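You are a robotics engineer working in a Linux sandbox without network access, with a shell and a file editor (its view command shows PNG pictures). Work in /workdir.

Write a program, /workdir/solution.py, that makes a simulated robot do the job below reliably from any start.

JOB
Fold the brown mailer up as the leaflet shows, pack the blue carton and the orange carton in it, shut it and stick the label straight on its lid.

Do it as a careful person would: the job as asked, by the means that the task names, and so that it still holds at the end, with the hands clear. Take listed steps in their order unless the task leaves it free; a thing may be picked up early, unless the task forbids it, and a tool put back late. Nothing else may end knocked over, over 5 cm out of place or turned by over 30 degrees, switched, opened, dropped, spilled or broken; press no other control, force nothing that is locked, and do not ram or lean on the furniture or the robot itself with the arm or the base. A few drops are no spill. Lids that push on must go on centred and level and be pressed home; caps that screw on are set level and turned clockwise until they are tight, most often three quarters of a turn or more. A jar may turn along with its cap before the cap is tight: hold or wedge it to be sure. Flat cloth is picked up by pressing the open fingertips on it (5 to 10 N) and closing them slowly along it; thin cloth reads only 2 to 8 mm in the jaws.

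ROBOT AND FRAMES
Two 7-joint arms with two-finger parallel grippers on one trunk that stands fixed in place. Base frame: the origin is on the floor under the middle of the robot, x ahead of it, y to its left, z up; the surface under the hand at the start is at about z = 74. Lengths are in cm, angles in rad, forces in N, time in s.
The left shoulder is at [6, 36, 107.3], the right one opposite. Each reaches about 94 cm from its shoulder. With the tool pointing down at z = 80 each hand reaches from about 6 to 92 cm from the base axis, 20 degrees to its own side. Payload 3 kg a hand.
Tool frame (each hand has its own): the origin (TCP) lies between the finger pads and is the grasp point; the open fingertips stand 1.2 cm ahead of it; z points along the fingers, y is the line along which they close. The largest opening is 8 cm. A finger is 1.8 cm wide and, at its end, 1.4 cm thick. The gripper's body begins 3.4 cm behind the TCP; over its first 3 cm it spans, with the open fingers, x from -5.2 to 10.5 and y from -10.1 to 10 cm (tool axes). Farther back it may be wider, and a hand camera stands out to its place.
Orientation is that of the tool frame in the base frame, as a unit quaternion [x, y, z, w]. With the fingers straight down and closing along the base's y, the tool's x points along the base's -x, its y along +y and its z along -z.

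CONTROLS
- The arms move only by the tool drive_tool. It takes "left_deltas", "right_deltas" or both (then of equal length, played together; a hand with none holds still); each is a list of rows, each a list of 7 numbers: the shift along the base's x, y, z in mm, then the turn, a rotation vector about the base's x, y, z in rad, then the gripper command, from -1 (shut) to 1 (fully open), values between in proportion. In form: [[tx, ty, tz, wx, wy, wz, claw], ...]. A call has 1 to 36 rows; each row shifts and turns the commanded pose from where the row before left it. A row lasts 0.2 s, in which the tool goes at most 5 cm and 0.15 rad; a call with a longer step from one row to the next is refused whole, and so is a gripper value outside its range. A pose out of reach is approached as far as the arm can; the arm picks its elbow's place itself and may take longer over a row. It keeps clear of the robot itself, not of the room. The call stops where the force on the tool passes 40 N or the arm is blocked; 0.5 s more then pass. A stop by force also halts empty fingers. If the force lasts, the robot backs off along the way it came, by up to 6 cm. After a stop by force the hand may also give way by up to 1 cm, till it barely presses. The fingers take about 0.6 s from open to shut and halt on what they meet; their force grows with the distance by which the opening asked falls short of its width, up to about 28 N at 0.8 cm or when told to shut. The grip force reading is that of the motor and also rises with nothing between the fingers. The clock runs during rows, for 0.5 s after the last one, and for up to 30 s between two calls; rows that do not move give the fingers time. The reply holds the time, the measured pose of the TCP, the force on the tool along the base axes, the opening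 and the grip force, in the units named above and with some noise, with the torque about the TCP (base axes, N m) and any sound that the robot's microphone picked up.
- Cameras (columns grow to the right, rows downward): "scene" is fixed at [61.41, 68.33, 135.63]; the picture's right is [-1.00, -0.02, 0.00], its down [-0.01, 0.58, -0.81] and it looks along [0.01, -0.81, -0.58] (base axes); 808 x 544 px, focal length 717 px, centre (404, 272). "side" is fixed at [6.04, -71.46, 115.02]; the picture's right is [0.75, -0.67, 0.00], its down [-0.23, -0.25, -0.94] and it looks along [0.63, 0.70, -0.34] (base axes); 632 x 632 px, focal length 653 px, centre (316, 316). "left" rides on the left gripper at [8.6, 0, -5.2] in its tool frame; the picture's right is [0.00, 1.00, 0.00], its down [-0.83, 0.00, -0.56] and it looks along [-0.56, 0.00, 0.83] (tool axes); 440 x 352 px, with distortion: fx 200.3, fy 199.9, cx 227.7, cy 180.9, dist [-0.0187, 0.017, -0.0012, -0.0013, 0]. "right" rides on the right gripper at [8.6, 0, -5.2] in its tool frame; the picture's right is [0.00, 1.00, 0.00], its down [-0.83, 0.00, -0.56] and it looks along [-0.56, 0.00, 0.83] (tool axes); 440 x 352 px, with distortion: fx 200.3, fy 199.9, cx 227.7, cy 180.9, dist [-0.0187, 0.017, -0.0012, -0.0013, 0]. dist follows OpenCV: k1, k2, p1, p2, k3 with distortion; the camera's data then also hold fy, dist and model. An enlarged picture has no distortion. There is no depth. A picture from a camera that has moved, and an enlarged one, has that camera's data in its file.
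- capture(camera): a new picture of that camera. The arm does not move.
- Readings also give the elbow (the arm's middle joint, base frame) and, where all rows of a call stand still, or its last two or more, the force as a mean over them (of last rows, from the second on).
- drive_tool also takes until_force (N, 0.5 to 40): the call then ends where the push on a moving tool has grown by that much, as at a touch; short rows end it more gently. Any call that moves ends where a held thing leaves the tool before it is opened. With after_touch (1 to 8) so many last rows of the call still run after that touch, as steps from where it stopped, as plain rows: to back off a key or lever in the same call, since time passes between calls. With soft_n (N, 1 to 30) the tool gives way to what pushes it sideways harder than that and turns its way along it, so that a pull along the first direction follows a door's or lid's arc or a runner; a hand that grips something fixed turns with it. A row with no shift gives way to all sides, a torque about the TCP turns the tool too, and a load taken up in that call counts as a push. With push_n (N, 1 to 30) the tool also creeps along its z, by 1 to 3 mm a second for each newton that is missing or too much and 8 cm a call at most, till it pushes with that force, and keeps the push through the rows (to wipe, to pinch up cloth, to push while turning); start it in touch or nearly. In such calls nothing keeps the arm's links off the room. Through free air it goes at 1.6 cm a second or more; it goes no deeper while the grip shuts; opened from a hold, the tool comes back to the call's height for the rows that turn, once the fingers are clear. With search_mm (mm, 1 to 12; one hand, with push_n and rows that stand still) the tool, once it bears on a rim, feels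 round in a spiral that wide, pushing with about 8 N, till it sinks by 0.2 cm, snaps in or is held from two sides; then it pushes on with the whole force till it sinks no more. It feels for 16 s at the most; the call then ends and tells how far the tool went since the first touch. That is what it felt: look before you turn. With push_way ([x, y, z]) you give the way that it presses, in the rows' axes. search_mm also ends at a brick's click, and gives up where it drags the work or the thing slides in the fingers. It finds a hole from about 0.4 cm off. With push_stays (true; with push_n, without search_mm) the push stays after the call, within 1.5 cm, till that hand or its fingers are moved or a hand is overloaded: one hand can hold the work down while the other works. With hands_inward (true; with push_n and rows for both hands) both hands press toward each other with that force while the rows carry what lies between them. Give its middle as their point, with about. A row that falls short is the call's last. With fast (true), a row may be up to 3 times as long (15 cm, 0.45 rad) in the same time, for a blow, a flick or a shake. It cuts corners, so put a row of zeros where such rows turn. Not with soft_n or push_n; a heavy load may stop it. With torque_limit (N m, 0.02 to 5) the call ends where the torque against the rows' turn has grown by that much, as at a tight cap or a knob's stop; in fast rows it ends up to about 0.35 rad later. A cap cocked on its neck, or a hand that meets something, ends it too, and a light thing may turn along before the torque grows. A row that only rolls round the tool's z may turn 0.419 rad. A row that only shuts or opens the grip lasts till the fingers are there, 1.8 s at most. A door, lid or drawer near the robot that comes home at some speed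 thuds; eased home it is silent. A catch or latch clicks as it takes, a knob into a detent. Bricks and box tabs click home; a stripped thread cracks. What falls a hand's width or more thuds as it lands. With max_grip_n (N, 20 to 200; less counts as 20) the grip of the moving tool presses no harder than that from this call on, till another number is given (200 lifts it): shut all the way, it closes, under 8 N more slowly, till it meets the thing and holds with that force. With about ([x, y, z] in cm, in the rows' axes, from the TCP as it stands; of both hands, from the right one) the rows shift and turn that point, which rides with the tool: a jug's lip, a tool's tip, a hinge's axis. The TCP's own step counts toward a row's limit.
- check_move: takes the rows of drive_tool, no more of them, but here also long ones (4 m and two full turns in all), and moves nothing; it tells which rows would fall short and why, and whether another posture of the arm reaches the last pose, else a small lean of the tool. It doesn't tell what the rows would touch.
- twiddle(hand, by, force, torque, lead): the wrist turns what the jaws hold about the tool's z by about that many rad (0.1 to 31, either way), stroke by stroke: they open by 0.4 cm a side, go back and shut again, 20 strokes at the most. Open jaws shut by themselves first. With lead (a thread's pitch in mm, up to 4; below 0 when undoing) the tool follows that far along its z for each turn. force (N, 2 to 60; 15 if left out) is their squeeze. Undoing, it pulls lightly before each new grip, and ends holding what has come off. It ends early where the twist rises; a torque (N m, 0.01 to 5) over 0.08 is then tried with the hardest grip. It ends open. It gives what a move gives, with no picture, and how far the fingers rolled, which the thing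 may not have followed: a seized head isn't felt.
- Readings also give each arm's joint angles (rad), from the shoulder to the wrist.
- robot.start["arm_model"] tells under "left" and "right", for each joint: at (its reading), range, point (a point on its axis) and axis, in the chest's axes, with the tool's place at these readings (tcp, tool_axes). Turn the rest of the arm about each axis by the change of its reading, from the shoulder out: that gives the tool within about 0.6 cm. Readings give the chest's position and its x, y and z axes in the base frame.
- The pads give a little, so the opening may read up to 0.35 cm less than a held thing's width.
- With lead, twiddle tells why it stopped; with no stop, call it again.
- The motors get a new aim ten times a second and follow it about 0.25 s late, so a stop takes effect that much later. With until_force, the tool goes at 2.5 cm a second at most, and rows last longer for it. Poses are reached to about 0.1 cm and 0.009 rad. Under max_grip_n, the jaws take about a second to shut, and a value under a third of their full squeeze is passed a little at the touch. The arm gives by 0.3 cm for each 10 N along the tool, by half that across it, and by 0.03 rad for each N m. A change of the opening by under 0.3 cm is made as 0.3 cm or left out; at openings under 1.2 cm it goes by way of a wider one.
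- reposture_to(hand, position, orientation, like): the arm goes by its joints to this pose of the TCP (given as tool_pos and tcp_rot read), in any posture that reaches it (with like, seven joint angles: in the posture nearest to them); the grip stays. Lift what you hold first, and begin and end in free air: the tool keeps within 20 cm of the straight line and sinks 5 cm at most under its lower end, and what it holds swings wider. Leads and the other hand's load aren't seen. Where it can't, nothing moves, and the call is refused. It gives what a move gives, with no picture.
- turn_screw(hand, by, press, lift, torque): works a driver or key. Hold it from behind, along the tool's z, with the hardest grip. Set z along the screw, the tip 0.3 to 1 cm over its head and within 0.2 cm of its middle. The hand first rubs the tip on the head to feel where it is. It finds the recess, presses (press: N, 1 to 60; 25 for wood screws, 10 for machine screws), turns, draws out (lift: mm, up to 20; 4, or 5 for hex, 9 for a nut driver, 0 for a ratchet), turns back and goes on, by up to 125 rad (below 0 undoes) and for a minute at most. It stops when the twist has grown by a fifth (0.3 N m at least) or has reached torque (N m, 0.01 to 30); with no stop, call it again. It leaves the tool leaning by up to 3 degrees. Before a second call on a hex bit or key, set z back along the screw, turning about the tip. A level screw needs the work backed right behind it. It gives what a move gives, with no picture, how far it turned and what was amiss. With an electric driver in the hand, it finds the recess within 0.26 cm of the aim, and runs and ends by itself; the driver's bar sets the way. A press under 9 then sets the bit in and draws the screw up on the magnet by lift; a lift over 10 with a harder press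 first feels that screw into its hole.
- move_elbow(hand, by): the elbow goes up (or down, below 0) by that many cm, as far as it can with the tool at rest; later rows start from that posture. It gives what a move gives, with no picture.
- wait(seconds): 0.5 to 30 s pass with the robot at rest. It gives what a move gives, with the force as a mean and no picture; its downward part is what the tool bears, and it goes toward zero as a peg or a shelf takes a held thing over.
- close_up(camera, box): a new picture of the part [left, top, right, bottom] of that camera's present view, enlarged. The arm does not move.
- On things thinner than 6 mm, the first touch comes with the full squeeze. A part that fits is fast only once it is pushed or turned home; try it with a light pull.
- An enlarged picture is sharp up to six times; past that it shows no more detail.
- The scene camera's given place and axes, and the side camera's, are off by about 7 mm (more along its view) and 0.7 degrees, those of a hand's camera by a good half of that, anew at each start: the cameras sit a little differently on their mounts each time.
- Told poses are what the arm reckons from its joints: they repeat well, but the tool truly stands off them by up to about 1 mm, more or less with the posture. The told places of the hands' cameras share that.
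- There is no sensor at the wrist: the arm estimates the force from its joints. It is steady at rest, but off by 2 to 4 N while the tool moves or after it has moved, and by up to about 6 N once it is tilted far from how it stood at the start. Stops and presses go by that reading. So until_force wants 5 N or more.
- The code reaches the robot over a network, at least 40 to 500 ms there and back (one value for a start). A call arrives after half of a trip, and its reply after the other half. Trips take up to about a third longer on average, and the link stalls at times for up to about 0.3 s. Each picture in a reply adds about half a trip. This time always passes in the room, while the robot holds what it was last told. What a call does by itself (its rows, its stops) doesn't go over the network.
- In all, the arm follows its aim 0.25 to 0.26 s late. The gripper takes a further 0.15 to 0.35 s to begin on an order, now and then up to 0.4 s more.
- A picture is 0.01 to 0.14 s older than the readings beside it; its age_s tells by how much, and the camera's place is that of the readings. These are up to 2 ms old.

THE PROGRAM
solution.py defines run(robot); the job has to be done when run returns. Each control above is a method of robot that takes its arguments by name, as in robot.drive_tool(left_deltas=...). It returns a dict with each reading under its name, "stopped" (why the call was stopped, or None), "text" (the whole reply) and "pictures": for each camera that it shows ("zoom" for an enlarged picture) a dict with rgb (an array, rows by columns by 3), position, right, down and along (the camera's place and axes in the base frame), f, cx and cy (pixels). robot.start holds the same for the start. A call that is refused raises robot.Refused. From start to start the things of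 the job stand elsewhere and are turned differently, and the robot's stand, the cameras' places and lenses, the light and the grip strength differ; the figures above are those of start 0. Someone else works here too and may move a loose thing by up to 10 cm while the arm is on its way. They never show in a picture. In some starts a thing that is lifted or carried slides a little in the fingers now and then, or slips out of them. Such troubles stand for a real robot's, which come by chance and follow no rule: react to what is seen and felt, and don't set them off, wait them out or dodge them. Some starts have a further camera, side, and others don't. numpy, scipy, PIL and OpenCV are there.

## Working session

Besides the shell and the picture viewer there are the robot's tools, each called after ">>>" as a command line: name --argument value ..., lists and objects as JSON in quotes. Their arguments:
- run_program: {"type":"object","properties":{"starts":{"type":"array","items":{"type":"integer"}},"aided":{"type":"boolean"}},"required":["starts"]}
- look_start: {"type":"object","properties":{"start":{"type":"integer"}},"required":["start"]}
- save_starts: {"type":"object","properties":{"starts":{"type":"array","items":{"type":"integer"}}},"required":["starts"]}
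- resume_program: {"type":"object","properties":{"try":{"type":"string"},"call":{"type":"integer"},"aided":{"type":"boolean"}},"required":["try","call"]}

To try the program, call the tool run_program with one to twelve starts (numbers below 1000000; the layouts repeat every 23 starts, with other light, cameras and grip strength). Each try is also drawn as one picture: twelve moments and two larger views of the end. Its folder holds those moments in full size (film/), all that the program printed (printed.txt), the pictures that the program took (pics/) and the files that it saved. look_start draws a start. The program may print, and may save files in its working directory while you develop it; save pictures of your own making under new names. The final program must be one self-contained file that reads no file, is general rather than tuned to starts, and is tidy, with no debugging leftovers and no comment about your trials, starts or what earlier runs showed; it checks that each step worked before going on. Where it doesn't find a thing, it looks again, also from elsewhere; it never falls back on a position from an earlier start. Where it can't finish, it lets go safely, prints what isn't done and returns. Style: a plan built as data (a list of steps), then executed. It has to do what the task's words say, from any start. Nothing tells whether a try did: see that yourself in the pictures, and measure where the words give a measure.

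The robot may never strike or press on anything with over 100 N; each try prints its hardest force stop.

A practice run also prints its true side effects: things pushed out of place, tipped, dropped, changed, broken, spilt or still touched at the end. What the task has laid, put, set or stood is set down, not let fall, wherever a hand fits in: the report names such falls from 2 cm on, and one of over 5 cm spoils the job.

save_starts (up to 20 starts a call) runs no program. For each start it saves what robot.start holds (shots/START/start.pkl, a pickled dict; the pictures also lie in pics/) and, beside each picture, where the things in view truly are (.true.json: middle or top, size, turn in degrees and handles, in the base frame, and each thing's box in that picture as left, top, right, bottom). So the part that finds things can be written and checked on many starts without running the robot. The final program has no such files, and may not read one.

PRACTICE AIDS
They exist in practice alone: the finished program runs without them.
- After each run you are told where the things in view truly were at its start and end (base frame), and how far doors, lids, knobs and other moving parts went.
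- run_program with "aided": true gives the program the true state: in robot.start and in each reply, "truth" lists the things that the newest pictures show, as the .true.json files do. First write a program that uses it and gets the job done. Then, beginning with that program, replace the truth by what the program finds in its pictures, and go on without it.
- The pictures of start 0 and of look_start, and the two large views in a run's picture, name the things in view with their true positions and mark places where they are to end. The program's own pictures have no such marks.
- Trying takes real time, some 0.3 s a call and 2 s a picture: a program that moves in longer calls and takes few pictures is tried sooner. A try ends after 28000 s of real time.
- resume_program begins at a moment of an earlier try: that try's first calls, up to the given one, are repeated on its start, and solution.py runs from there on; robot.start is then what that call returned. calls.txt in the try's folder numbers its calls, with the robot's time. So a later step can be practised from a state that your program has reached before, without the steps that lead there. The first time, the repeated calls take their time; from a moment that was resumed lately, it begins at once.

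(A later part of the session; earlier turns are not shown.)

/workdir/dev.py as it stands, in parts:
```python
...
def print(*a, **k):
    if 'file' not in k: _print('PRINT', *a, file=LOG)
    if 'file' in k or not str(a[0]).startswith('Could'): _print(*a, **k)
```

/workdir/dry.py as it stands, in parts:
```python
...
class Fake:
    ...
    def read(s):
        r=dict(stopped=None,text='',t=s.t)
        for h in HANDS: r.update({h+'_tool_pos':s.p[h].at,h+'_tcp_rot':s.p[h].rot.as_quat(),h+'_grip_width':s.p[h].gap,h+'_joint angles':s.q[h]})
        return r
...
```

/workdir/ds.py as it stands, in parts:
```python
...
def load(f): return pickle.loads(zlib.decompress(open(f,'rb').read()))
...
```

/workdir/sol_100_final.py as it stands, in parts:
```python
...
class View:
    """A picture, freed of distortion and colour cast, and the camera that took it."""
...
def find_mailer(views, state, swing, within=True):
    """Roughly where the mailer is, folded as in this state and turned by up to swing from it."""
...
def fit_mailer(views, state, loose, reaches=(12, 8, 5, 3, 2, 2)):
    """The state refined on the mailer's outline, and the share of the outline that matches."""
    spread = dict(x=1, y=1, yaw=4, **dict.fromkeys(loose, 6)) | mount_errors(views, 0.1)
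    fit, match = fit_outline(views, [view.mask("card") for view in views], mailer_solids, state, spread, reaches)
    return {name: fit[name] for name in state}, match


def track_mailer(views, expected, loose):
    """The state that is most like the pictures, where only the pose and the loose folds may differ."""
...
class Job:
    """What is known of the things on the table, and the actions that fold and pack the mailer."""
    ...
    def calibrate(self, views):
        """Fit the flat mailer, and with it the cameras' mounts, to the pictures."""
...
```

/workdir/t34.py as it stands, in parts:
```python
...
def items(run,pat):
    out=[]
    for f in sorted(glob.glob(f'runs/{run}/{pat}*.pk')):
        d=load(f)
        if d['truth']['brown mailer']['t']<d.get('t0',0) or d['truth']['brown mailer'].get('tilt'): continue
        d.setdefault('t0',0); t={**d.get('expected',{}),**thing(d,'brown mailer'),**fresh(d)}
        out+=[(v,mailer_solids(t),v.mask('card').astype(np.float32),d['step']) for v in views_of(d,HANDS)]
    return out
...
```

View /workdir/runs/100_start433/film.png

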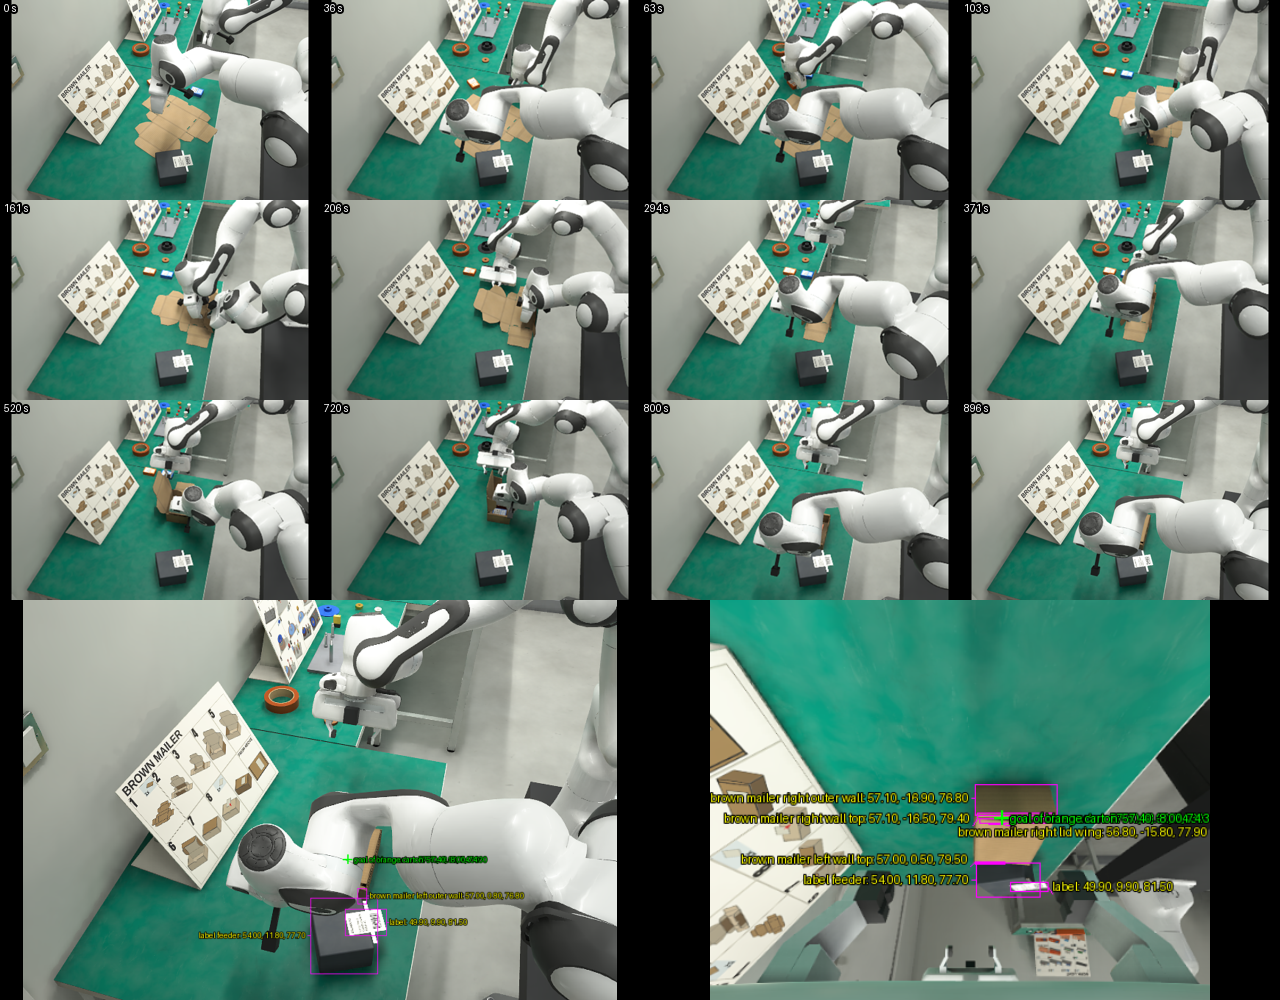

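```bash
cd /workdir && cat src/p4.py
```

```text
# ---------------------------------------------------------------- finding things

CELL = 0.5
GRID = np.dstack(np.meshgrid(np.arange(25, 115, CELL), np.arange(-70, 60, CELL), indexing="ij"))
STAMP = np.dstack(np.meshgrid(*[np.arange(-48, 48.1, CELL)] * 2, indexing="ij"))


def from_above(views, colour, height):
    """For each cell of a level plane, how many of the views see this colour there."""
    points = np.dstack([GRID, np.full(GRID.shape[:2], height)])
    votes = np.zeros(GRID.shape[:2], np.float32)
    for view in views:
        pixels = view.project(points)
        votes += view.holds(pixels) & (sample(view.mask(colour).astype(np.float32), pixels) > 0.5)
    return votes


def footprint(solids, grid=GRID):
    mask = np.zeros(grid.shape[:2], np.uint8)
    for corners in solids:
        cells = np.round((corners[:, :2] - grid[0, 0])[:, ::-1] / CELL * 16).astype(np.int32)
        cv2.fillConvexPoly(mask, cv2.convexHull(cells), 1, shift=4)
    return mask > 0


def covered(evidence, solids_of, yaw):
    """For each cell, the sum of the evidence under a shape that stands there."""
    stamp = footprint(solids_of(dict(x=0, y=0, z=0, yaw=yaw)), STAMP)
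    margin = min(np.argwhere(stamp).min(), len(stamp) - 1 - np.argwhere(stamp).max())
    stamp = stamp[margin:len(stamp) - margin, margin:len(stamp) - margin].astype(np.float32)
    return cv2.filter2D(evidence.astype(np.float32), -1, stamp, borderType=cv2.BORDER_CONSTANT)


def best_place(layers, yaws, z):
    """The state in which the layers' shapes cover the most of their evidence, and its area."""
    scores = np.array([sum(covered(*layer, yaw) for layer in layers) for yaw in yaws])
    turn, *cell = np.unravel_index(scores.argmax(), scores.shape)
    x, y = GRID[tuple(cell)]
    return dict(x=x, y=y, z=z, yaw=yaws[turn]), scores.max() * CELL ** 2


def value_at(layer, points):
    return sample(layer.astype(np.float32), (points[..., :2] - GRID[0, 0])[..., ::-1] / CELL)


def closed(mask, size):
    return cv2.morphologyEx(mask.astype(np.uint8), cv2.MORPH_CLOSE, np.ones((size, size))) > 0


def find_table(views, z):
    """The cells of the table top, and the x of its front edge."""
    green = ndimage.binary_opening(from_above(views, "table", z) > 0)
    fronts = GRID[green.argmax(0), 0, 0][green.sum(0) * CELL > 10]
    if len(fronts) * CELL < 30:
        raise Trouble("the table is not in sight")
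    edge = np.percentile(fronts, 35) - CELL / 2
    strip = GRID[green & (GRID[..., 0] > edge + 1) & (GRID[..., 0] < edge + 12)]
    right, left = np.percentile(strip[:, 1], [0.5, 99.5])
    return (GRID[..., 0] > edge) & (GRID[..., 1] > right) & (GRID[..., 1] < left), edge


def find_mailer(views, state, swing, within=True):
    """Roughly where the mailer is, folded as in this state and turned by up to swing from it."""
    card, table = (from_above(views, colour, state["z"]).clip(0, 1) for colour in ("card", "table"))
    place, area = best_place([(card * within - table, lambda place: mailer_solids({**state, **place}))],
                             state["yaw"] + steps(-swing, swing, 5), state["z"])
    if area < 90:
        raise Trouble("the mailer is not in sight")
    return {**state, **place, "yaw": wrap(place["yaw"])}


def likeness(views):
    """The function that scores a mailer's state: card where it has panels, each evenly lit."""
    layers = []
    for view in views:
        card = view.mask("card")
        gain = np.where(ndimage.binary_dilation(card), 1, np.where(view.mask("table"), -1, -0.5))
        layers.append((view, card, gain, np.log(view.hsv[..., 2] + 0.02)))

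    def score(state):
        solids, total = mailer_solids(state), 0.0
        for view, card, gain, brightness in layers:
            panels = view.render(solids)
            drawn = panels > 0
            numbers, shades = panels[drawn & card], brightness[drawn & card]
            means = np.bincount(numbers, shades) / np.bincount(numbers).clip(1)
            total += gain[drawn].sum() - (4 * (shades - means[numbers]) ** 2).clip(0, 0.7).sum()
        return total

    return score


def mount_errors(views, hand_error):
    return {(view.camera, i): hand_error * (1 if view.camera in HANDS else 2) for view in views for i in range(6)}


def fit_mailer(views, state, loose, reaches=(12, 8, 5, 3, 2, 2)):
    """The state refined on the mailer's outline, and the share of the outline that matches."""
    spread = dict(x=1, y=1, yaw=4, **dict.fromkeys(loose, 6)) | mount_errors(views, 0.1)
    fit, match = fit_outline(views, [view.mask("card") for view in views], mailer_solids, state, spread, reaches)
    return {name: fit[name] for name in state}, match


def track_mailer(views, expected, loose):
    """The state that is most like the pictures, where only the pose and the loose folds may differ."""
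    score, state = likeness(views), expected

    def merit(trial):
        return score(trial) - sum(min(abs(trial[name] - expected[name]), 40) for name in loose)

    def best(changes):
        return max([state] + [{**state, **change} for change in changes], key=merit)

    def shifts(offsets):
        return [dict(x=state["x"] + x, y=state["y"] + y, yaw=state["yaw"] + 5 * turn) for x, y, turn in offsets]

    state = best([fit_mailer(views, state, loose)[0], *shifts(product(steps(-8, 8, 4), repeat=3))])
    for stride in (1.5, 0.8, 0.4):
        for _ in range(3):
            state = best(shifts(np.vstack([np.eye(3), -np.eye(3)]) * stride))
        state = best([fit_mailer(views, state, loose)[0]])
        for side in HANDS:
            if f"{side} outer" in loose:
                state = best({f"{side} outer": outer, f"{side} top": bend, f"{side} inner": bend}
                             for outer, bend in product((0, 30, 60, 90), repeat=2))
        for name in loose:
            state = best({name: angle} for angle in np.arange(-30 + 8 * stride, 105, 12))
        state = best([fit_mailer(views, state, loose)[0]])
    return fit_mailer(views, state, loose, (4, 3, 2, 2))


def fit_carton(views, state, spread):
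    regions = [closed(~(view.mask("table") | view.mask("card")), 5) for view in views]
    return fit_outline(views, regions, block(*CARTON), state, spread, (10, 6, 4, 3, 3))


def find_carton(views, colour, z, within):
    """Where this carton lies: an island of its size and colour among the given cells."""
    covered_up = from_above(views, "table", z + CARTON[2]) == 0
    tinted = (from_above(views, colour, z + CARTON[2] / 2) > 0) & within
    island = covered_up & within & (ndimage.distance_transform_edt(~tinted) * CELL < 4)
    apron = block(CARTON[0] + 5, CARTON[1] + 5, 0)
    layers = [(island + 0.4 * covered_up, block(*CARTON)), (-0.4 * covered_up, apron)]
    state, area = best_place(layers, range(-90, 90, 10), z)
    if area < 12:
        raise Trouble(f"the {colour} carton is not in sight")
    return fit_carton(views, state, dict(x=1.5, y=1.5, yaw=15))[0]


def find_packed(views, colour, box):
    """The middle of a carton that lies in the mailer, in the mailer's frame."""
    tinted = closed(from_above(views, colour, box["z"] + CARD + CARTON[2]) > 0, 3)
    floor = footprint(mailer_solids(box)[:1])
    state, _ = best_place([(tinted & floor, block(*CARTON))], [box["yaw"]], box["z"])
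    return Frame(**box).local_point(Frame(**state).origin)


def area_seen(views, colour, box, outline, height):
    """How much of this colour shows within a level outline of the mailer's frame, in square cm."""
    cells = footprint([Frame(**box).point(prism(outline, 0, 0))])
    return ((from_above(views, colour, box["z"] + height) > 0) & cells).sum() * CELL ** 2


def feeder_top(label):
    """The top of the feeder on which a label lies, its front end overhanging."""
    return [Frame(**label).point(prism(rectangle(-6, 6, FEEDER_EDGE, 10.45), 0, 0))]


def find_label(views, z, within):
    """Where the label lies on its feeder, searching the given cells."""
    top = z + FEEDER_HEIGHT
    white, dark, green = (from_above(views, c, top) * within for c in ("white", "dark", "table"))
    layers = [(3 * white - dark - green, block(*LABEL, 0)), (dark - 2 * white - green, feeder_top)]
    state, area = best_place(layers, range(-180, 180, 6), top)
    if area < 40:
        raise Trouble("the label is not in sight")
    return state


def find_label_near(view, label):
    """The exact place of a label that is seen from close by, if it still lies on its feeder."""
    z, near = label["z"] - FEEDER_HEIGHT, np.linalg.norm(GRID - [label["x"], label["y"]], axis=2) < 14
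    label, _ = fit_outline([view], [ndimage.binary_fill_holes(view.mask("white"))], block(*LABEL, 0),
                           find_label([view], z, near), dict(x=1, y=1, yaw=6), (14, 8, 5, 3, 3))
    return label if area_seen([view], "white", label, rectangle(-2.5, 2.5, -3.75, 3.75), 0) > 20 else None
```

```bash
cd /workdir && cat > t86.py <<'E'
import sys,cv2,numpy as np
run=sys.argv[1]; names=sys.argv[2:]
ims=[]
for n in names:
    im=cv2.imread(f'runs/{run}/pics/{n}.png'); cv2.putText(im,n,(4,14),0,.5,(0,255,255),1); ims.append(im)
ims+=[ims[0]*0]*(-len(ims)%3)
cv2.imwrite('v/a.png',np.vstack([np.hstack(ims[i:i+3]) for i in range(0,len(ims),3)]))
E
python3 t86.py 100_start433 392_left 393_right 395_left 402_left 409_left 384_left; cat src/p3.py | sed -n 1,168p; cat runs/100_start433/pics/395_left.json
```

```text
# ---------------------------------------------------------------- pictures

COLOURS = {  # ranges of hue, saturation and brightness in a white-balanced picture
    "card": ((20, 55), (0.2, 0.66), (0.08, 1.5)),
    "table": ((135, 190), (0.3, 1.0), (0.08, 1.5)),
    "orange": ((5, 28), (0.58, 1.0), (0.15, 1.5)),
    "blue": ((205, 240), (0.35, 1.0), (0.3, 1.5)),
    "white": ((0, 360), (0.0, 0.16), (0.5, 1.5)),
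    "dark": ((0, 360), (0.0, 0.45), (0.0, 0.45)),
}
NEAR = 6.0
EDGE_FRINGE = 0.4  # pixels by which a blurred border seems to lie inside the true one


def sample(image, pixels):
    """The image's values at these pixels, interpolated."""
    flat = np.ascontiguousarray(pixels, np.float32).reshape(-1, pixels.shape[-2], 2)
    values = cv2.remap(image, flat, None, cv2.INTER_LINEAR, borderMode=cv2.BORDER_REPLICATE)
    return values.reshape(pixels.shape[:-1] + image.shape[2:])


class View:
    """A picture, freed of distortion and colour cast, and the camera that took it."""

    def __init__(self, camera, picture, mount=np.zeros(6)):
        self.camera, self.mount = camera, mount
        self.focal = vec(picture["f"], picture.get("fy", picture["f"]))
        self.centre = vec(picture["cx"], picture["cy"]) - 0.5
        self.position = vec(*picture["position"])
        self.axes = np.array([picture["right"], picture["down"], picture["along"]], float)
        rgb = picture["rgb"].astype(np.float32) / 255
        if "dist" in picture:
            lens = np.vstack([np.c_[np.diag(self.focal), self.centre], Z])
            maps = cv2.initUndistortRectifyMap(lens, vec(*picture["dist"]), None, lens,
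                                               rgb.shape[1::-1], cv2.CV_32FC1)
            rgb = cv2.remap(rgb, *maps, cv2.INTER_LINEAR, borderMode=cv2.BORDER_REPLICATE)
        _, saturation, value = cv2.split(cv2.cvtColor(rgb, cv2.COLOR_RGB2HSV))
        greys = rgb[(saturation < 0.2) & (value > 0.25) & (value < 0.95)]
        if len(greys) > 500:
            rgb = rgb / np.median(greys / greys.mean(1, keepdims=True), 0)
        self.rgb = cv2.GaussianBlur(rgb, (0, 0), 0.6)
        self.hsv = cv2.cvtColor(self.rgb, cv2.COLOR_RGB2HSV)
        self.size = vec(*rgb.shape[1::-1])

    def mask(self, colour):
        low, high = np.array(COLOURS[colour]).T
        return ((self.hsv >= low) & (self.hsv <= high)).all(2)

    def placement(self, error=0):
        """The camera's position and axes, its mount being off by a shift and a turn."""
        mount = self.mount + error
        turn = cv2.Rodrigues(np.radians(mount[3:]))[0]
        return self.position + mount[:3] @ self.axes, turn.T @ self.axes

    def project(self, points, error=0):
        position, axes = self.placement(error)
        local = (points - position) @ axes.T
        return self.centre + self.focal * local[..., :2] / np.maximum(local[..., 2:], NEAR)

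    def holds(self, pixels, border=3):
        return ((pixels >= border) & (pixels <= self.size - 1 - border)).all(-1)

    def draw(self, solids):
        mask = np.zeros(self.rgb.shape[:2], np.uint8)
        for corners in solids:
            hull = cv2.convexHull(np.round(self.project(corners) * 16).astype(np.int32))
            cv2.fillConvexPoly(mask, hull, 1, shift=4)
        return mask

    def render(self, panels):
        """For each pixel, which of these thin solids is the nearest there, counting from 1."""
        position, axes = self.placement()
        numbers, nearest = np.zeros(self.rgb.shape[:2], np.uint8), np.full(self.rgb.shape[:2], 999, np.float32)
        for number, corners in enumerate(panels, 1):
            mask, local = self.draw([corners]), (corners - position) @ axes.T
            left, top, width, height = cv2.boundingRect(mask)
            pixels = np.argwhere(mask[top:top + height, left:left + width]) + [top, left]
            normal = local[len(local) // 2] - local[0]
            facing = (pixels[:, ::-1] - self.centre) / self.focal @ normal[:2] + normal[2]
            depth = np.clip(local.mean(0) @ normal / facing, local[:, 2].min(), local[:, 2].max())
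            seen = depth < nearest[tuple(pixels.T)]
            numbers[tuple(pixels[seen].T)], nearest[tuple(pixels[seen].T)] = number, depth[seen]
        return numbers

    def outline(self, solids, error=0):
        """Samples along the solids' common silhouette: corner pairs, shares and normals."""
        drawn = self.draw(solids).astype(np.float32)
        rows, first = [], 0
        for corners in solids:
            pixels = self.project(corners, error)
            ring = cv2.convexHull(pixels.astype(np.float32), returnPoints=False).ravel()
            for a, b in zip(ring, np.roll(ring, -1)):
                along = pixels[b] - pixels[a]
                length = np.linalg.norm(along)
                if 5 < length < 2000:
                    normal = vec(along[1], -along[0]) / length
                    rows += [(first + a, first + b, share, *normal)
                             for share in steps(2 / length, 1 - 2 / length, 3 / length)]
            first += len(corners)
        rows = np.array(rows).reshape(-1, 5)
        edges = Edges(rows[:, 0].astype(int), rows[:, 1].astype(int), rows[:, 2:3], rows[:, 3:])
        at = edges.pixels(self.project(np.vstack(solids), error))
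        outside = at[:, None] + edges.normal[:, None] * vec(2.5, 4.5)[:, None]
        keep = self.holds(at, 5) & (sample(drawn, outside).max(1) < 0.3) if len(at) else []
        return Edges(*(part[keep] for part in edges))


class Edges(namedtuple("Edges", "first second share normal")):
    def pixels(self, corner_pixels):
        return corner_pixels[self.first] * (1 - self.share) + corner_pixels[self.second] * self.share


def edge_offsets(view, inside, at, normal, reach):
    """How far along each normal the region really ends, or nan where it does not."""
    along = np.arange(-reach, reach + 0.1, 0.5)
    profile = sample(inside, at[:, None] + normal[:, None] * along[:, None])
    ends = (profile[:, :-1] >= 0.5) & (profile[:, 1:] < 0.5)
    distance = np.where(ends, np.abs(along[:-1] + 0.25), np.inf)
    rough = along[distance.argmin(1)] + 0.25
    span = np.arange(-2.75, 2.8, 0.5)
    colours = sample(view.rgb, at[:, None] + normal[:, None] * (rough[:, None] + span)[..., None])
    tint = colours - colours.mean(2, keepdims=True)
    near, far = tint[:, :2].mean(1), tint[:, -2:].mean(1)
    contrast = np.maximum(((near - far) ** 2).sum(1), 1e-6)
    share = ((tint - far[:, None]) * (near - far)[:, None]).sum(2) / contrast[:, None]
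    return np.where(ends.any(1), rough + (share.clip(0, 1).mean(1) - 0.5) * 6 + EDGE_FRINGE, np.nan)


def fit_outline(views, regions, solids_of, state, spread, reaches=(8, 5, 3, 2, 2)):
    """Adjust the state until the model's silhouette lies on the regions' borders.

    spread names the free values and how far each may be off; a name (camera, i) is
    one of the six errors of that camera's mount. Returns the new state and the
    share of the silhouette that was found where the model has it.
    """
    names, prior = list(spread), np.array([state.get(name, 0.0) for name in spread])
    sigma, values, matched = np.array(list(spread.values()), float), prior.copy(), 0.0
    regions = [region.astype(np.float32) for region in regions]

    def error(trial, view):
        return np.array([trial.get((view.camera, i), 0.0) for i in range(6)])

    for reach in reaches:
        trials = [{**state, **dict(zip(names, values + nudge))}
                  for nudge in [0, *np.diag(sigma) * 0.01]]
        solids = [solids_of(trial) for trial in trials]
        slopes, misses = [], []
        for view, region in zip(views, regions):
            edges = view.outline(solids[0], error(trials[0], view))
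            if len(edges.first):
                at = np.array([edges.pixels(view.project(np.vstack(corners), error(trial, view)))
                               for trial, corners in zip(trials, solids)])
                slopes.append(((at[1:] - at[0]) * edges.normal).sum(2).T / 0.01)
                misses.append(edge_offsets(view, region, at[0], edges.normal, reach))
        if not misses:
            break
        slopes, misses = np.vstack(slopes), np.concatenate(misses)
        found = np.isfinite(misses)
        slopes, misses, change = slopes[found], misses[found], np.zeros(len(names))
        for _ in range(4):
            weights = 0.5 / (1 + ((misses - slopes @ change) / (reach / 4)) ** 2) ** 2
            change = np.linalg.solve(slopes.T * weights @ slopes + np.eye(len(names)),
                                     slopes.T * weights @ misses + (prior - values) / sigma)
        values = values + change * sigma
        matched = (np.abs(misses - slopes @ change) < 1.2).sum() / len(found)
    return {**state, **dict(zip(names, values))}, matched


{"position": [53.32, -0.39, 91.19], "right": [1.0, 0.0045, 0.002], "down": [0.0026, -0.8282, 0.5603], "along": [0.0042, -0.5603, -0.8282], "f": 200.3, "cx": 227.7, "cy": 180.9, "fy": 199.9, "dist": [-0.0187, 0.017, -0.0012, -0.0013, 0], "model": "radial", "age_s": 0.036}
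```

View /workdir/v/a.png

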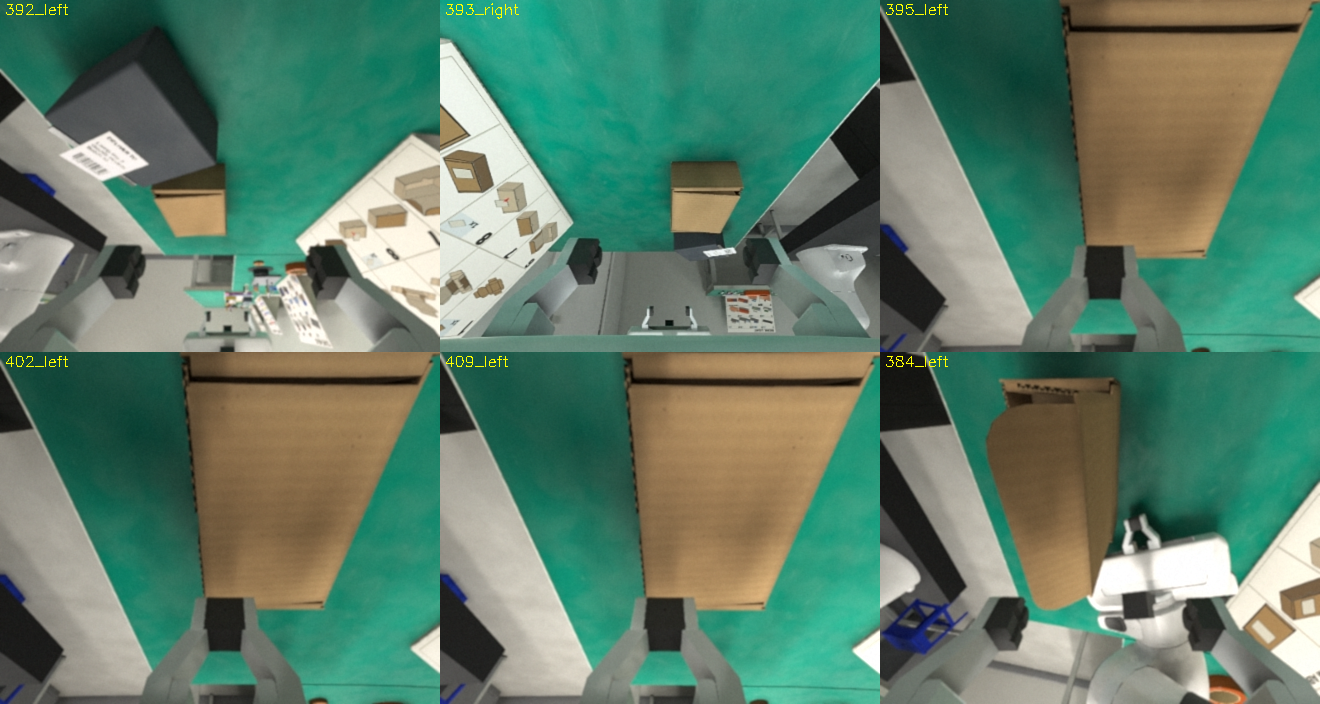

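```bash
cd /workdir && cat > t87.py <<'E'
"""replay the late confirms of final-build runs"""
import sys,glob,json,os,cv2,numpy as np
import sol_100_final as S
def pic(f):
    d=json.load(open(f[:-4]+'.json')); d['rgb']=cv2.imread(f)[...,::-1].copy(); return d
for run in sys.argv[1:]:
    fs=sorted(glob.glob(f'runs/{run}/pics/*.png'))
    fs=[f for f in fs if not os.path.basename(f).startswith('000')]
    cam=lambda f: os.path.basename(f)[4:-4]
    job=S.Job.__new__(S.Job); job.mounts={}
    views=[S.View(cam(f),pic(f)) for f in fs[:9]]
    job.box=S.find_mailer(views[:7],dict(z=74.,yaw=0),180); job.calibrate(views)
    V=lambda f:S.View(cam(f),pic(f),job.mounts[cam(f)])
    state={n:90 for n in S.PANELS if n!='floor'}
    out=[]; box=None
    tail=fs[-int(os.environ.get('N',17)):]
    i=0
    while i<len(tail):
        f=tail[i]; z=pic(f)['position'][2]
        if i+1<len(tail) and cam(f)=='left' and cam(tail[i+1])=='right' and abs(z-pic(tail[i+1])['position'][2])<0.5 and 94<z<97.5:
            vs=[V(f),V(tail[i+1])]
            if box is None or box['lid']<70:
                b=S.find_mailer(vs,dict(state,z=74.,yaw=-90),10) if box is None else box
                box={**b,**state,'lid':85}
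            box,m=S.track_mailer(vs,box,['lid','tuck','left wing','right wing'])
            print(run,os.path.basename(f),'look',{k:round(float(box[k]),1) for k in ('x','y','yaw','lid','tuck')},round(m,2)); i+=2
        else:
            if box:
                b,m=S.fit_mailer([V(f)],box,())
                print(run,os.path.basename(f),'   conf z',z,[round(float(b[k]-box[k]),2) for k in ('x','y','yaw')],round(m,2))
            i+=1
E
N=11 python3 t87.py 100_start433; for s in 427 435; do N=16 python3 t87.py 100_start$s; done
```

```text
100_start433 392_left.png look {'x': 56.9, 'y': -8.0, 'yaw': -89.7, 'lid': 85.3, 'tuck': 90.0} 0.66
100_start433 395_left.png    conf z 91.19 [0.12, -0.32, 0.07] 0.18
100_start433 399_left.png look {'x': 56.9, 'y': -8.0, 'yaw': -89.7, 'lid': 85.3, 'tuck': 89.9} 0.67
100_start433 402_left.png    conf z 91.18 [0.1, -0.36, 0.02] 0.17
100_start433 406_left.png look {'x': 56.9, 'y': -7.9, 'yaw': -89.7, 'lid': 85.1, 'tuck': 89.8} 0.69
100_start433 409_left.png    conf z 91.21 [0.11, -0.39, 0.02] 0.17
100_start433 415_left.png look {'x': 56.9, 'y': -8.0, 'yaw': -89.8, 'lid': 85.6, 'tuck': 93.3} 0.67
100_start427 406_left.png look {'x': 57.2, 'y': -5.0, 'yaw': -90.1, 'lid': 84.5, 'tuck': 90.1} 0.82
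100_start427 409_left.png    conf z 91.23 [0.03, 0.02, -0.12] 0.46
100_start427 412_left.png look {'x': 57.3, 'y': -5.0, 'yaw': -90.2, 'lid': 86.7, 'tuck': 90.1} 0.81
100_start427 415_left.png    conf z 100.54 [-0.09, -0.13, -0.25] 0.65
100_start427 424_left.png    conf z 100.5 [-0.08, -0.09, -0.06] 0.7
100_start427 426_left.png    conf z 94.94 [-0.03, -0.14, 0.06] 0.93
100_start427 427_right.png    conf z 87.11 [-0.13, -0.02, -0.02] 0.72
100_start427 437_left.png look {'x': 57.1, 'y': -4.9, 'yaw': -90.2, 'lid': 93.7, 'tuck': 90.0} 0.75
100_start427 440_right.png    conf z 95.04 [-0.14, 0.03, -0.14] 0.62
100_start427 458_left.png look {'x': 57.2, 'y': -4.9, 'yaw': -90.2, 'lid': 93.8, 'tuck': 90.0} 0.76
100_start435 383_left.png look {'x': 57.0, 'y': -5.1, 'yaw': -90.4, 'lid': 86.5, 'tuck': 90.1} 0.86
100_start435 386_left.png    conf z 91.17 [0.13, -0.06, 0.45] 0.33
100_start435 389_left.png look {'x': 57.2, 'y': -5.0, 'yaw': -90.0, 'lid': 87.4, 'tuck': 90.2} 0.81
100_start435 392_left.png    conf z 100.55 [-0.06, -0.12, -0.49] 0.49
100_start435 401_left.png    conf z 100.49 [-0.06, -0.12, -0.38] 0.84
100_start435 403_left.png    conf z 94.92 [0.01, -0.25, 0.07] 0.92
100_start435 404_right.png    conf z 87.25 [-0.24, -0.07, -0.25] 0.73
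100_start435 414_left.png look {'x': 57.1, 'y': -5.1, 'yaw': -90.5, 'lid': 93.9, 'tuck': 90.2} 0.77
100_start435 417_right.png    conf z 95.06 [-0.14, -0.0, 0.19] 0.68
100_start435 435_left.png look {'x': 57.1, 'y': -5.1, 'yaw': -90.2, 'lid': 93.5, 'tuck': 90.2} 0.73
```

```bash
cd /workdir && cat dev.py | head -80; ls runs | tail -70 | tr '\n' ' '
```

```text
# ======================================================== development hooks (never in the final file)
import pickle, base64, zlib, sys, time, traceback
np.set_printoptions(precision=2, suppress=True, linewidth=220)
TRACE = open('trace.pk', 'wb')
LOG = open('log.txt', 'w', buffering=1)
def log(*a): print(*a, file=LOG)
LONG = {'front': 'front wall', 'back': 'back wall', 'lid': 'lid', 'tuck': 'tuck flap'}
SHORT = {'front': 'fw', 'back': 'bw', 'lid': 'l', 'tuck': 'tf'}
for _s in HANDS:
    for _k, _v, _a in (('front ear',) * 2 + ('fe',), ('back ear',) * 2 + ('be',), ('outer', 'outer wall', 'o'), ('top', 'wall top', 't'), ('inner', 'inner wall', 'i'), ('wing', 'lid wing', 'w')):
        LONG[f'{_s} {_k}'] = f'{_s} {_v}'; SHORT[f'{_s} {_k}'] = _s[0].upper() + _a
class Spy:
    def __init__(s, robot):
        s.r, s.start, s.Refused, s.n, s.truth, s.said, s.pics = robot, robot.start, robot.Refused, 0, {}, {}, []
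        s.note(robot.start)
    def note(s, r):
        s.t = r.get('t', getattr(s, 't', 0))
        for t in r.get('truth') or []: s.truth[t['name'].replace('brown mailer ', '')] = dict(t, t=s.t)
    def folds(s): return {k: s.truth[v]['now'] for k, v in LONG.items() if v in s.truth}
    def state(s, name, z=74):
        t = s.truth[name]; return dict(x=t['centre'][0], y=t['centre'][1], z=z, yaw=t['yaw'])
    def __getattr__(s, name):
        f = getattr(s.r, name)
        def g(**kw):
            s.n += 1; fr = sys._getframe(1); where = []
            while fr:
                if isinstance(fr.f_locals.get('self'), Job) and fr.f_code.co_name not in ('move', 'capture', '<listcomp>', '<dictcomp>'): where.append(f'{fr.f_code.co_name}:{fr.f_lineno}')
                fr = fr.f_back
            try: r = f(**kw)
            except s.Refused as e: log(s.n, 'REFUSED', where[:2], e); raise
            s.note(r); txt = ''
            pickle.dump(dict(n=s.n, where=where, kw=kw, r={k: v for k, v in r.items() if k not in ('pictures', 'truth', 'text')}), TRACE); TRACE.flush()
            if name in ('capture', 'close_up'): s.pics.append((kw['camera'], next(iter(r['pictures'].values())), s.n))
            else:
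                for h in HANDS:
                    if h + '_deltas' in kw or kw.get('hand') == h or np.linalg.norm(r[h + '_ft_force']) > 8:
                        txt += f" {h[0].upper()}{np.round(r[h + '_ft_force']).astype(int).tolist()}w{r[h + '_grip_width']:.1f}".replace(', ', ',')
            now = {SHORT[k]: round(v) for k, v in s.folds().items()}
            for k, a in (('brown mailer', 'M'), ('blue carton', 'B'), ('orange carton', 'O'), ('label', 'Lb')):
                if k in s.truth:
                    m = s.truth[k]; now[a] = f"({m['centre'][0]},{m['centre'][1]},{m['centre'][2] - 74:.1f},{m['yaw']:.0f}" + (f",t{m['tilt']}" if m.get('tilt') else '') + ')'
            ch = ' '.join(f'{k}={v}' for k, v in now.items() if s.said.get(k, 0) != v); s.said = now
            short = [l for l in r['text'].split('\n') if 'out of reach' in l]
            if txt or ch or name not in ('capture', 'close_up'):
                log(f"{s.n} {s.t:.0f}s {'<'.join(where[:2])}{txt} {ch}", *([f"STOP {r['stopped']}"] if r['stopped'] else []), *short, *([f"HEARD {r['heard']}"] if r.get('heard') else []))
            if r['stopped'] and ('its limit' in r['stopped'] or 'blocked' in r['stopped']) and CFG.get('stoppics', 1):
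                for c in ('scene', 'side'):
                    with suppress(s.Refused): s.r.capture(camera=c); s.n += 1
            return r
        return g
def err(s, t, per=360): return vec(s['x'] - t['x'], s['y'] - t['y'], wrap(s['yaw'] - t['yaw'], per))
def save(name, **d): open(name, 'wb').write(zlib.compress(pickle.dumps(d), 1))

class Dev(Job):
    def dump(s, tag, **more):
        r = s.robot; save(f'{tag}_{r.n:03d}.pk', pics=r.pics, truth=r.truth, mounts=s.mounts, step=getattr(s, 'title', ''), reading={k: v for k, v in s.arms.reading.items() if k != 'pictures'}, **more); r.pics = []
    def capture(s, camera):
        t0 = s.robot.t; view = Job.capture(s, camera)
        if sys._getframe(1).f_code.co_name in ('pick_inside', 'find_again', 'see_label'): s.dump('cap', expected=dict(s.box), cartons=s.cartons, label=s.label, t0=t0, where=sys._getframe(1).f_code.co_name)
        return view
    def survey(s):
        try: Job.survey(s)
        finally: s.dump('survey')
        r = s.robot
        if 'brown mailer' in r.truth:
            log('SURVEY box', err(s.box, r.state('brown mailer')), *[err(s.cartons[c], r.state(c + ' carton'), 180) for c in s.cartons if c + ' carton' in r.truth], 'label', err(s.label, r.state('label')) if 'label' in r.truth else None)
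        log('  site', s.places['edge'], 'bench', s.places['bench']['x'])
    def confirm(s, *hands):
        r = s.robot; r.pics = []; expected = dict(s.box); t0 = r.t
        try: Job.confirm(s, *hands)
        finally:
            s.dump('conf', expected=expected, found=dict(s.box), t0=t0)
        if r.truth.get('brown mailer', {}).get('t', -1) >= t0:
            e = err(s.box, r.state('brown mailer'))
            if np.abs(e / [.3, .3, 1.5]).max() > 1: log('CONFIRM err', e)
            if CFG.get('truth', 0) and np.abs(e[:2]).max() > 1: raise Trouble('the mailer has moved')
    def look(s):
        r = s.robot; expected = dict(s.box); r.pics = []; t0 = r.t
        try: Job.look(s)
085_start281 085_start282 085_start283 085_start284 085_start285 085_start286 085_start287 085_start297 086_start297 087_start280 087_start281 087_start284 087_start297 088_start288 088_start289 088_start290 088_start291 088_start292 088_start293 088_start294 088_start295 088_start296 088_start298 088_start299 088_start304 089_start280 089_start285 089_start289 089_start290 089_start291 089_start292 089_start293 089_start294 090_start285 090_start289 090_start291 090_start292 090_start293 091_start296 092_start400 092_start401 092_start402 092_start403 092_start404 092_start405 092_start406 092_start407 092_start408 092_start409 092_start410 092_start411 093_start291 094_start291 095_start291 096_start291 097_start291 098_start291 099_start291 100_start424 100_start425 100_start426 100_start427 100_start428 100_start429 100_start430 100_start431 100_start432 100_start433 100_start434 100_start435 
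```

```bash
cd /workdir && cat src/p7.py
```

```text
# ---------------------------------------------------------------- where to work

FACING = -90
OVERHANG_SETBACK = 6.7
BENCH_DISTANCES = (57, 58.5, 61)
SPIN_CENTRE = vec(0, 6.3, 0)
NOOKS = {"front": (13.55, -5.3), "back": (13.55, 5.3), "tuck": (7.25, 21.15)}
NOOK_PAIRS = [("front", "back"), ("back", "front"), ("front", "tuck"), ("tuck", "front")]
HAND_OUTLINE = np.array([(x, y, -3.4) for x in (-2.9, 2.9) for y in steps(-10.3, 10.3, 2.5)]
                        + [(x, y, -5) for x in steps(-5.3, 11.3, 2.5) for y in (-1.5, 1.5)])
SOLE_CLEARANCE = 0.13
SOLE = np.array([(x, y, 1.2) for x in steps(-0.9, 0.9, 0.15) for y in steps(-1.35, 1.35, 0.15)])

# What the mailer and the hands sweep over, at the table's edge and at the bench: first
# at the height of tall things, then at the height of the cartons.
EDGE_SWEEP = [rectangle(-31, 0, -3, 3), rectangle(-25, 22, -11, 11), rectangle(0, 32, 0, 28)]
BENCH_SWEEP = [rectangle(-31, 31, -7, 5), rectangle(-26, 26, -13, 13), rectangle(0, 30, 0, 22)]
CLOSING_SWEEP = [rectangle(-11, 11, -13, 13), rectangle(0, 20, 0, 22)]
EDGE_LOW_SWEEP = [rectangle(0, 28, 10, 20.5)]
CARRY_SWEEP = [rectangle(-21, 21, -6, 7)]
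BENCH_LOW_SWEEP = [rectangle(-20, 21, -13, 16), rectangle(0, 30, -3.5, 2.5)]


def room_left(taken):
    return ndimage.distance_transform_edt(~taken) * CELL


def raised_panels(box):
    return footprint([corners for corners in mailer_solids(box) if corners[:, 2].max() > box["z"] + 3])


def swept(outlines, *states):
    """The cells under these outlines as their frame goes straight from state to state."""
    return footprint([np.vstack([Frame(**state).point(prism(outline, 0, 0)) for state in states])
                      for outline in outlines])


def slide_route(box, site):
    """The flat mailer's states as it is shifted, turned on a spot within easy reach, and put on the site."""
    def line(first, last):
        return np.linspace(first, last, 1 + math.ceil(np.linalg.norm(last - first) / 1.5))

    start, end = (Frame(**state).point(SPIN_CENTRE) for state in (box, site))
    turn = wrap(site["yaw"] - box["yaw"])
    spot = end - X * np.clip(end[0] - 55, 0, 6) * (abs(turn) > 15)
    marks = [(centre, box["yaw"]) for centre in line(start, spot)]
    marks += [(spot, box["yaw"] + angle) for angle in steps(0, turn, 4)[1:]]
    marks += [(centre, box["yaw"] + turn) for centre in line(spot, end)[1:]]
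    return [dict(zip("xyz", centre - about(Z, yaw).apply(SPIN_CENTRE)), yaw=yaw) for centre, yaw in marks]


def slide_sweep(box, site):
    flat = np.vstack([panel.corners for panel in PANELS.values()])
    return footprint([Frame(**state).point(flat) for state in slide_route(box, site)])


def closing_place(site, bench, obstacles):
    """A free place near the bench at which the left hand reaches over the upright lid."""
    places = [dict(bench, x=max(site["x"], BENCH_DISTANCES[0]), y=y) for y in range(-9, 11)]
    return min(places, key=lambda place: ((swept(CLOSING_SWEEP, place) & obstacles).sum()
                                          + abs(place["y"] - max(bench["y"], -5)) / 2))


def carton_keep_out(site, bench):
    """Where no carton may lie: in the way of the folding, or to be fetched past the upright lid."""
    lid = Frame(**bench).point([12, 6, 0])[:2] - shoulder("right")
    out = GRID - shoulder("right")
    reach = np.linalg.norm(out, axis=2)
    along, beside = out @ lid / reach, out @ [lid[1], -lid[0]] / reach
    return (swept(EDGE_LOW_SWEEP, site) | swept(CARRY_SWEEP, site, bench) | swept(BENCH_LOW_SWEEP, bench)
            | ((along < reach) & (beside < 6)) | (reach > 83) | (reach < 35))


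def carton_with(margin):
    return block(CARTON[0] + 2 * margin, CARTON[1] + 2 * margin, CARTON[2])


def lies_clear(carton, keep_out):
    return not (footprint(carton_with(0.3)(carton)) & keep_out).any()


def parking_place(colour, cartons, keep_out, table, room):
    """The nearest place for this carton off the cells to be kept free, and what speaks against it."""
    carton = cartons[colour]
    others = footprint([carton_with(2)(other)[0] for name, other in cartons.items() if name != colour])
    drawbacks = (keep_out + 20 * (others | ~table)) * CELL ** 2
    costs = np.array([covered(drawbacks, carton_with(1), yaw) for yaw in (0, 90)])
    costs += np.linalg.norm(GRID - [carton["x"], carton["y"]], axis=2) / 30 + (12 - room).clip(0)
    costs += 5 * (np.linalg.norm(GRID - shoulder("right"), axis=2) - 75).clip(0)
    turn, *cell = np.unravel_index(costs.argmin(), costs.shape)
    return dict(zip("xy", GRID[tuple(cell)]), z=carton["z"], yaw=90 * turn), costs.min()


def choose_sites(box, edge, table, obstacles, cartons):
    """The mailer's place at the table's edge, its place for the later folds, and the cells they need."""
    choices, room = [], room_left(obstacles)
    for y in (*range(-30, -1, 2), *range(2, 15, 2)):
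        site = dict(x=edge + OVERHANG_SETBACK, y=y, z=box["z"], yaw=FACING)
        on_the_way = slide_sweep(box, site)
        for x in {max(site["x"], x) for x in BENCH_DISTANCES}:
            bench = dict(site, x=x)
            blocked = (on_the_way | swept(EDGE_SWEEP, site) | swept(BENCH_SWEEP, site, bench)) & obstacles
            keep_out, places = on_the_way | carton_keep_out(site, bench) | ~table, dict(cartons)
            cost = blocked.sum() / 2 + 0.3 * abs(abs(y) - 8) + 0.5 * abs(x - 58)
            for colour in cartons:
                if not lies_clear(cartons[colour], keep_out):
                    places[colour], drawback = parking_place(colour, places, keep_out, table, room)
                    cost += 1 + 2 * drawback
            choices.append((cost, site, bench, keep_out))
    return min(choices, key=lambda choice: choice[0])[1:]


def comfort(hand, pose, room):
    """By about how many cm a low hand keeps within reach and off tall things; it may have many places."""
    reach = np.linalg.norm(pose.at[..., :2] - shoulder(hand), axis=-1)
    yaw = yaw_and_lean(hand, pose.rot)[0] * SIGN[hand]
    clearance = value_at(room, pose.at[..., None, :] + pose.rot.apply(HAND_OUTLINE)).min(-1)
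    margin = np.min([reach - 30, spare_reach(hand, pose) - 1.2, clearance - 1], 0)
    return np.minimum(margin, min(yaw + 50, 225 - yaw) / 5)


def in_nook(states, nook, side, rot, slack):
    """Closed fingertips on the table, in a concave corner of the flat mailer, for each of its states."""
    sole = rot.apply(SOLE)
    depth = sole[:, 2].min()
    sole = sole[sole[:, 2] < depth + 0.2] * [1, 1, 0]
    corner = vec(SIGN[side] * NOOKS[nook][0], NOOKS[nook][1], 0)
    x, y, z, yaw = np.array([[state[name] for name in ("x", "y", "z", "yaw")] for state in states]).T
    turns = Rotation.from_rotvec(np.outer(np.radians(yaw), Z)).as_matrix()
    outward = np.sign(corner)
    offsets = outward * (slack - (sole @ turns * outward).min(1))
    return Pose(np.c_[x, y, z - depth] + np.einsum("nij,nj->ni", turns, corner + offsets), rot, 0)


def stretch_kept(margins):
    """For how many states the margins stay positive, and the least margin among them."""
    margins = np.minimum.accumulate(margins)
    return (margins >= 0).sum(), margins[margins >= 0].min(initial=3)


def best_hold(route, room, hand, nook, side, rots=None):
    """The hold in this nook that the hand can keep longest, with its margins and places."""
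    holds = []
    for rot in rots or [attitude(SIGN[hand] * yaw) for yaw in (0, 30, 60, 90, 120, 150, 180, -30)]:
        pose = in_nook(route, nook, side, rot, 0.9)
        margins = comfort(hand, pose, room)
        holds.append((stretch_kept(margins), (nook, side, rot), margins, pose.at[:, :2]))
    return max(holds, key=lambda hold: hold[0])[1:]


def choose_cage(route, room):
    """The two opposite nooks by which the hands take the mailer farthest along its route.

    Returns each hand's nook, side and orientation, and the part of the route that they cover.
    """
    def beside_arm(hand, own, other):
        arm, out = own - shoulder(hand), other - shoulder(hand)
        return SIGN[hand] * (arm[:, 0] * out[:, 1] - arm[:, 1] * out[:, 0]) / np.linalg.norm(arm, axis=1)

    cages = []
    for nooks, sides in product(NOOK_PAIRS, (HANDS, HANDS[::-1])):
        holds, margins, (left, right) = zip(*map(partial(best_hold, route, room), HANDS, nooks, sides))
        apart = np.maximum(beside_arm("left", left, right), beside_arm("right", right, left))
        cages.append((stretch_kept(np.min([*margins, apart - 17], 0)), dict(zip(HANDS, holds))))
    (count, _), cage = max(cages, key=lambda cage: cage[0])
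    return cage, route[:count]


def choose_slide(box, site, room):
    """A cage if one makes headway; else one finger's short push toward the middle, after which one does."""
    whole = slide_route(box, site)
    cage, route = choose_cage(whole, room)
    if len(route) >= min(len(whole), 4):
        return cage, route
    pushes = []
    for hand, nook, side, lean in product(HANDS, NOOKS, HANDS, (0, 9, 18)):
        way = Frame(**box).turn.apply(SPIN_CENTRE - [SIGN[side] * NOOKS[nook][0], NOOKS[nook][1], 0])
        route = [dict(box, x=box["x"] + x, y=box["y"] + y)
                 for x, y, _ in np.outer(steps(0, 5.5, 1.5), way / np.linalg.norm(way))]
        leaning = [about(Z, math.degrees(math.atan2(way[1], way[0]))) * attitude(yaw, lean) for yaw in (0, 180)]
        hold, margins, _ = best_hold(route, room, hand, nook, side, lean and leaning)
        if margins.min() >= 0 and room[footprint(mailer_solids(route[-1]))].min() > 0:
            onward = choose_cage(slide_route(route[-1], site), room)[1]
            distance = math.hypot(route[-1]["x"] - site["x"], route[-1]["y"] - site["y"])
            pushes.append((len(onward) - lean / 9 - distance, {hand: hold}, route))
    if not pushes:
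        raise Trouble("there is no room for a finger beside the mailer")
    return max(pushes, key=lambda push: push[0])[1:]


def carton_grip(carton, room):
    """The right hand's best grip, in the carton's frame: upright across its short side if possible."""
    def merit(grip):
        pose = Frame(**carton).pose(grip)
        yaw, *lean = yaw_and_lean("right", pose.rot)
        return (min(comfort("right", pose, room), 1) - abs(yaw - 30) / 900
                - np.linalg.norm(lean) / 60 - 0.3 * (grip.gap > CARTON[0]))

    return max((Pose(about(Z, yaw).apply([0, -0.4 + lean / 25, 2 - lean / 150]),
                     about(Z, yaw) * stance(back=lean), CARTON[yaw // 90 % 2])
                for yaw in (0, 90, 180, 270) for lean in (0, 20, 34)), key=merit)
```

```bash
cd /workdir && cat > t88.py <<'E'
import glob,pickle,zlib,collections,numpy as np,re
import sol_100_final as S
res=collections.defaultdict(list)
for f in sorted(glob.glob('runs/08[4-9]*/conf_*.pk')+glob.glob('runs/09*/conf_*.pk')):
    d=pickle.loads(zlib.decompress(open(f,'rb').read()))
    vs=[S.View(c,p,d['mounts'][c]) for c,p,n in d['pics']]
    if not vs: continue
    b,m=S.fit_mailer(vs,d['expected'],())
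    e=d['expected']
    res[re.sub('left|right|blue|orange','*',d['step'])].append((m,max(abs(b['x']-e['x']),abs(b['y']-e['y'])),abs(b['yaw']-e['yaw']),f[5:]))
for k,v in res.items():
    m=np.array([x[:3] for x in v])
    print(f'{k:40s} n={len(v):3d} match lowest',np.sort(m[:,0])[:5].round(2),'med',np.median(m[:,0]).round(2),'shift top',np.sort(m[:,1])[-3:].round(2),'yaw',m[:,2].max().round(1))
E
time python3 t88.py
```

```text
slide the mailer to the table's edge     n= 68 match lowest [0.69 0.71 0.71 0.72 0.72] med 0.79 shift top [0.15 0.19 0.21] yaw 0.3
fold the front wall up                   n= 33 match lowest [0.56 0.62 0.64 0.66 0.69] med 0.83 shift top [0.5  0.51 0.51] yaw 2.0
raise the back wall                      n= 33 match lowest [0.66 0.72 0.72 0.72 0.74] med 0.78 shift top [0.16 0.17 0.2 ] yaw 0.3
fold the back wall up                    n= 34 match lowest [0.55 0.58 0.59 0.6  0.6 ] med 0.64 shift top [0.33 0.39 0.42] yaw 0.5
fold the * ears in                       n= 66 match lowest [0.61 0.62 0.64 0.65 0.65] med 0.79 shift top [0.37 0.41 0.48] yaw 0.5
fold and lock the * side                 n= 62 match lowest [0.46 0.47 0.49 0.53 0.54] med 0.64 shift top [0.22 0.25 0.27] yaw 0.9
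draw the mailer to the bench             n= 27 match lowest [0.54 0.54 0.54 0.56 0.58] med 0.65 shift top [0.41 0.42 0.46] yaw 0.4
pack the * carton                        n= 57 match lowest [0.47 0.47 0.58 0.59 0.6 ] med 0.76 shift top [0.3  0.32 0.42] yaw 0.8
fold the * wing                          n= 55 match lowest [0.55 0.56 0.57 0.58 0.58] med 0.63 shift top [0.16 0.18 0.33] yaw 0.5
kink the tuck flap                       n= 33 match lowest [0.59 0.62 0.66 0.67 0.67] med 0.74 shift top [0.18 0.24 0.31] yaw 0.5
fold the tuck flap                       n= 33 match lowest [0.66 0.67 0.67 0.68 0.69] med 0.8 shift top [0.36 0.37 0.37] yaw 0.5
shut the lid                             n= 38 match lowest [0.72 0.77 0.78 0.79 0.79] med 0.87 shift top [0.2  0.22 0.36] yaw 0.6
stick the label on                       n= 26 match lowest [0.59 0.71 0.72 0.72 0.72] med 0.81 shift top [0.16 0.16 0.44] yaw 0.5
draw the mailer to the middle            n= 27 match lowest [0.54 0.57 0.58 0.59 0.6 ] med 0.65 shift top [0.21 0.21 0.26] yaw 0.6
lay the label on the lid                 n=  1 match lowest [0.84] med 0.84 shift top [0.15] yaw 0.0
press the label on                       n=  1 match lowest [0.59] med 0.59 shift top [0.16] yaw 0.3
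press the lid home                       n=  1 match lowest [0.59] med 0.59 shift top [0.5] yaw 0.0
real	0m44.350s
user	0m43.107s
sys	0m0.733s
```

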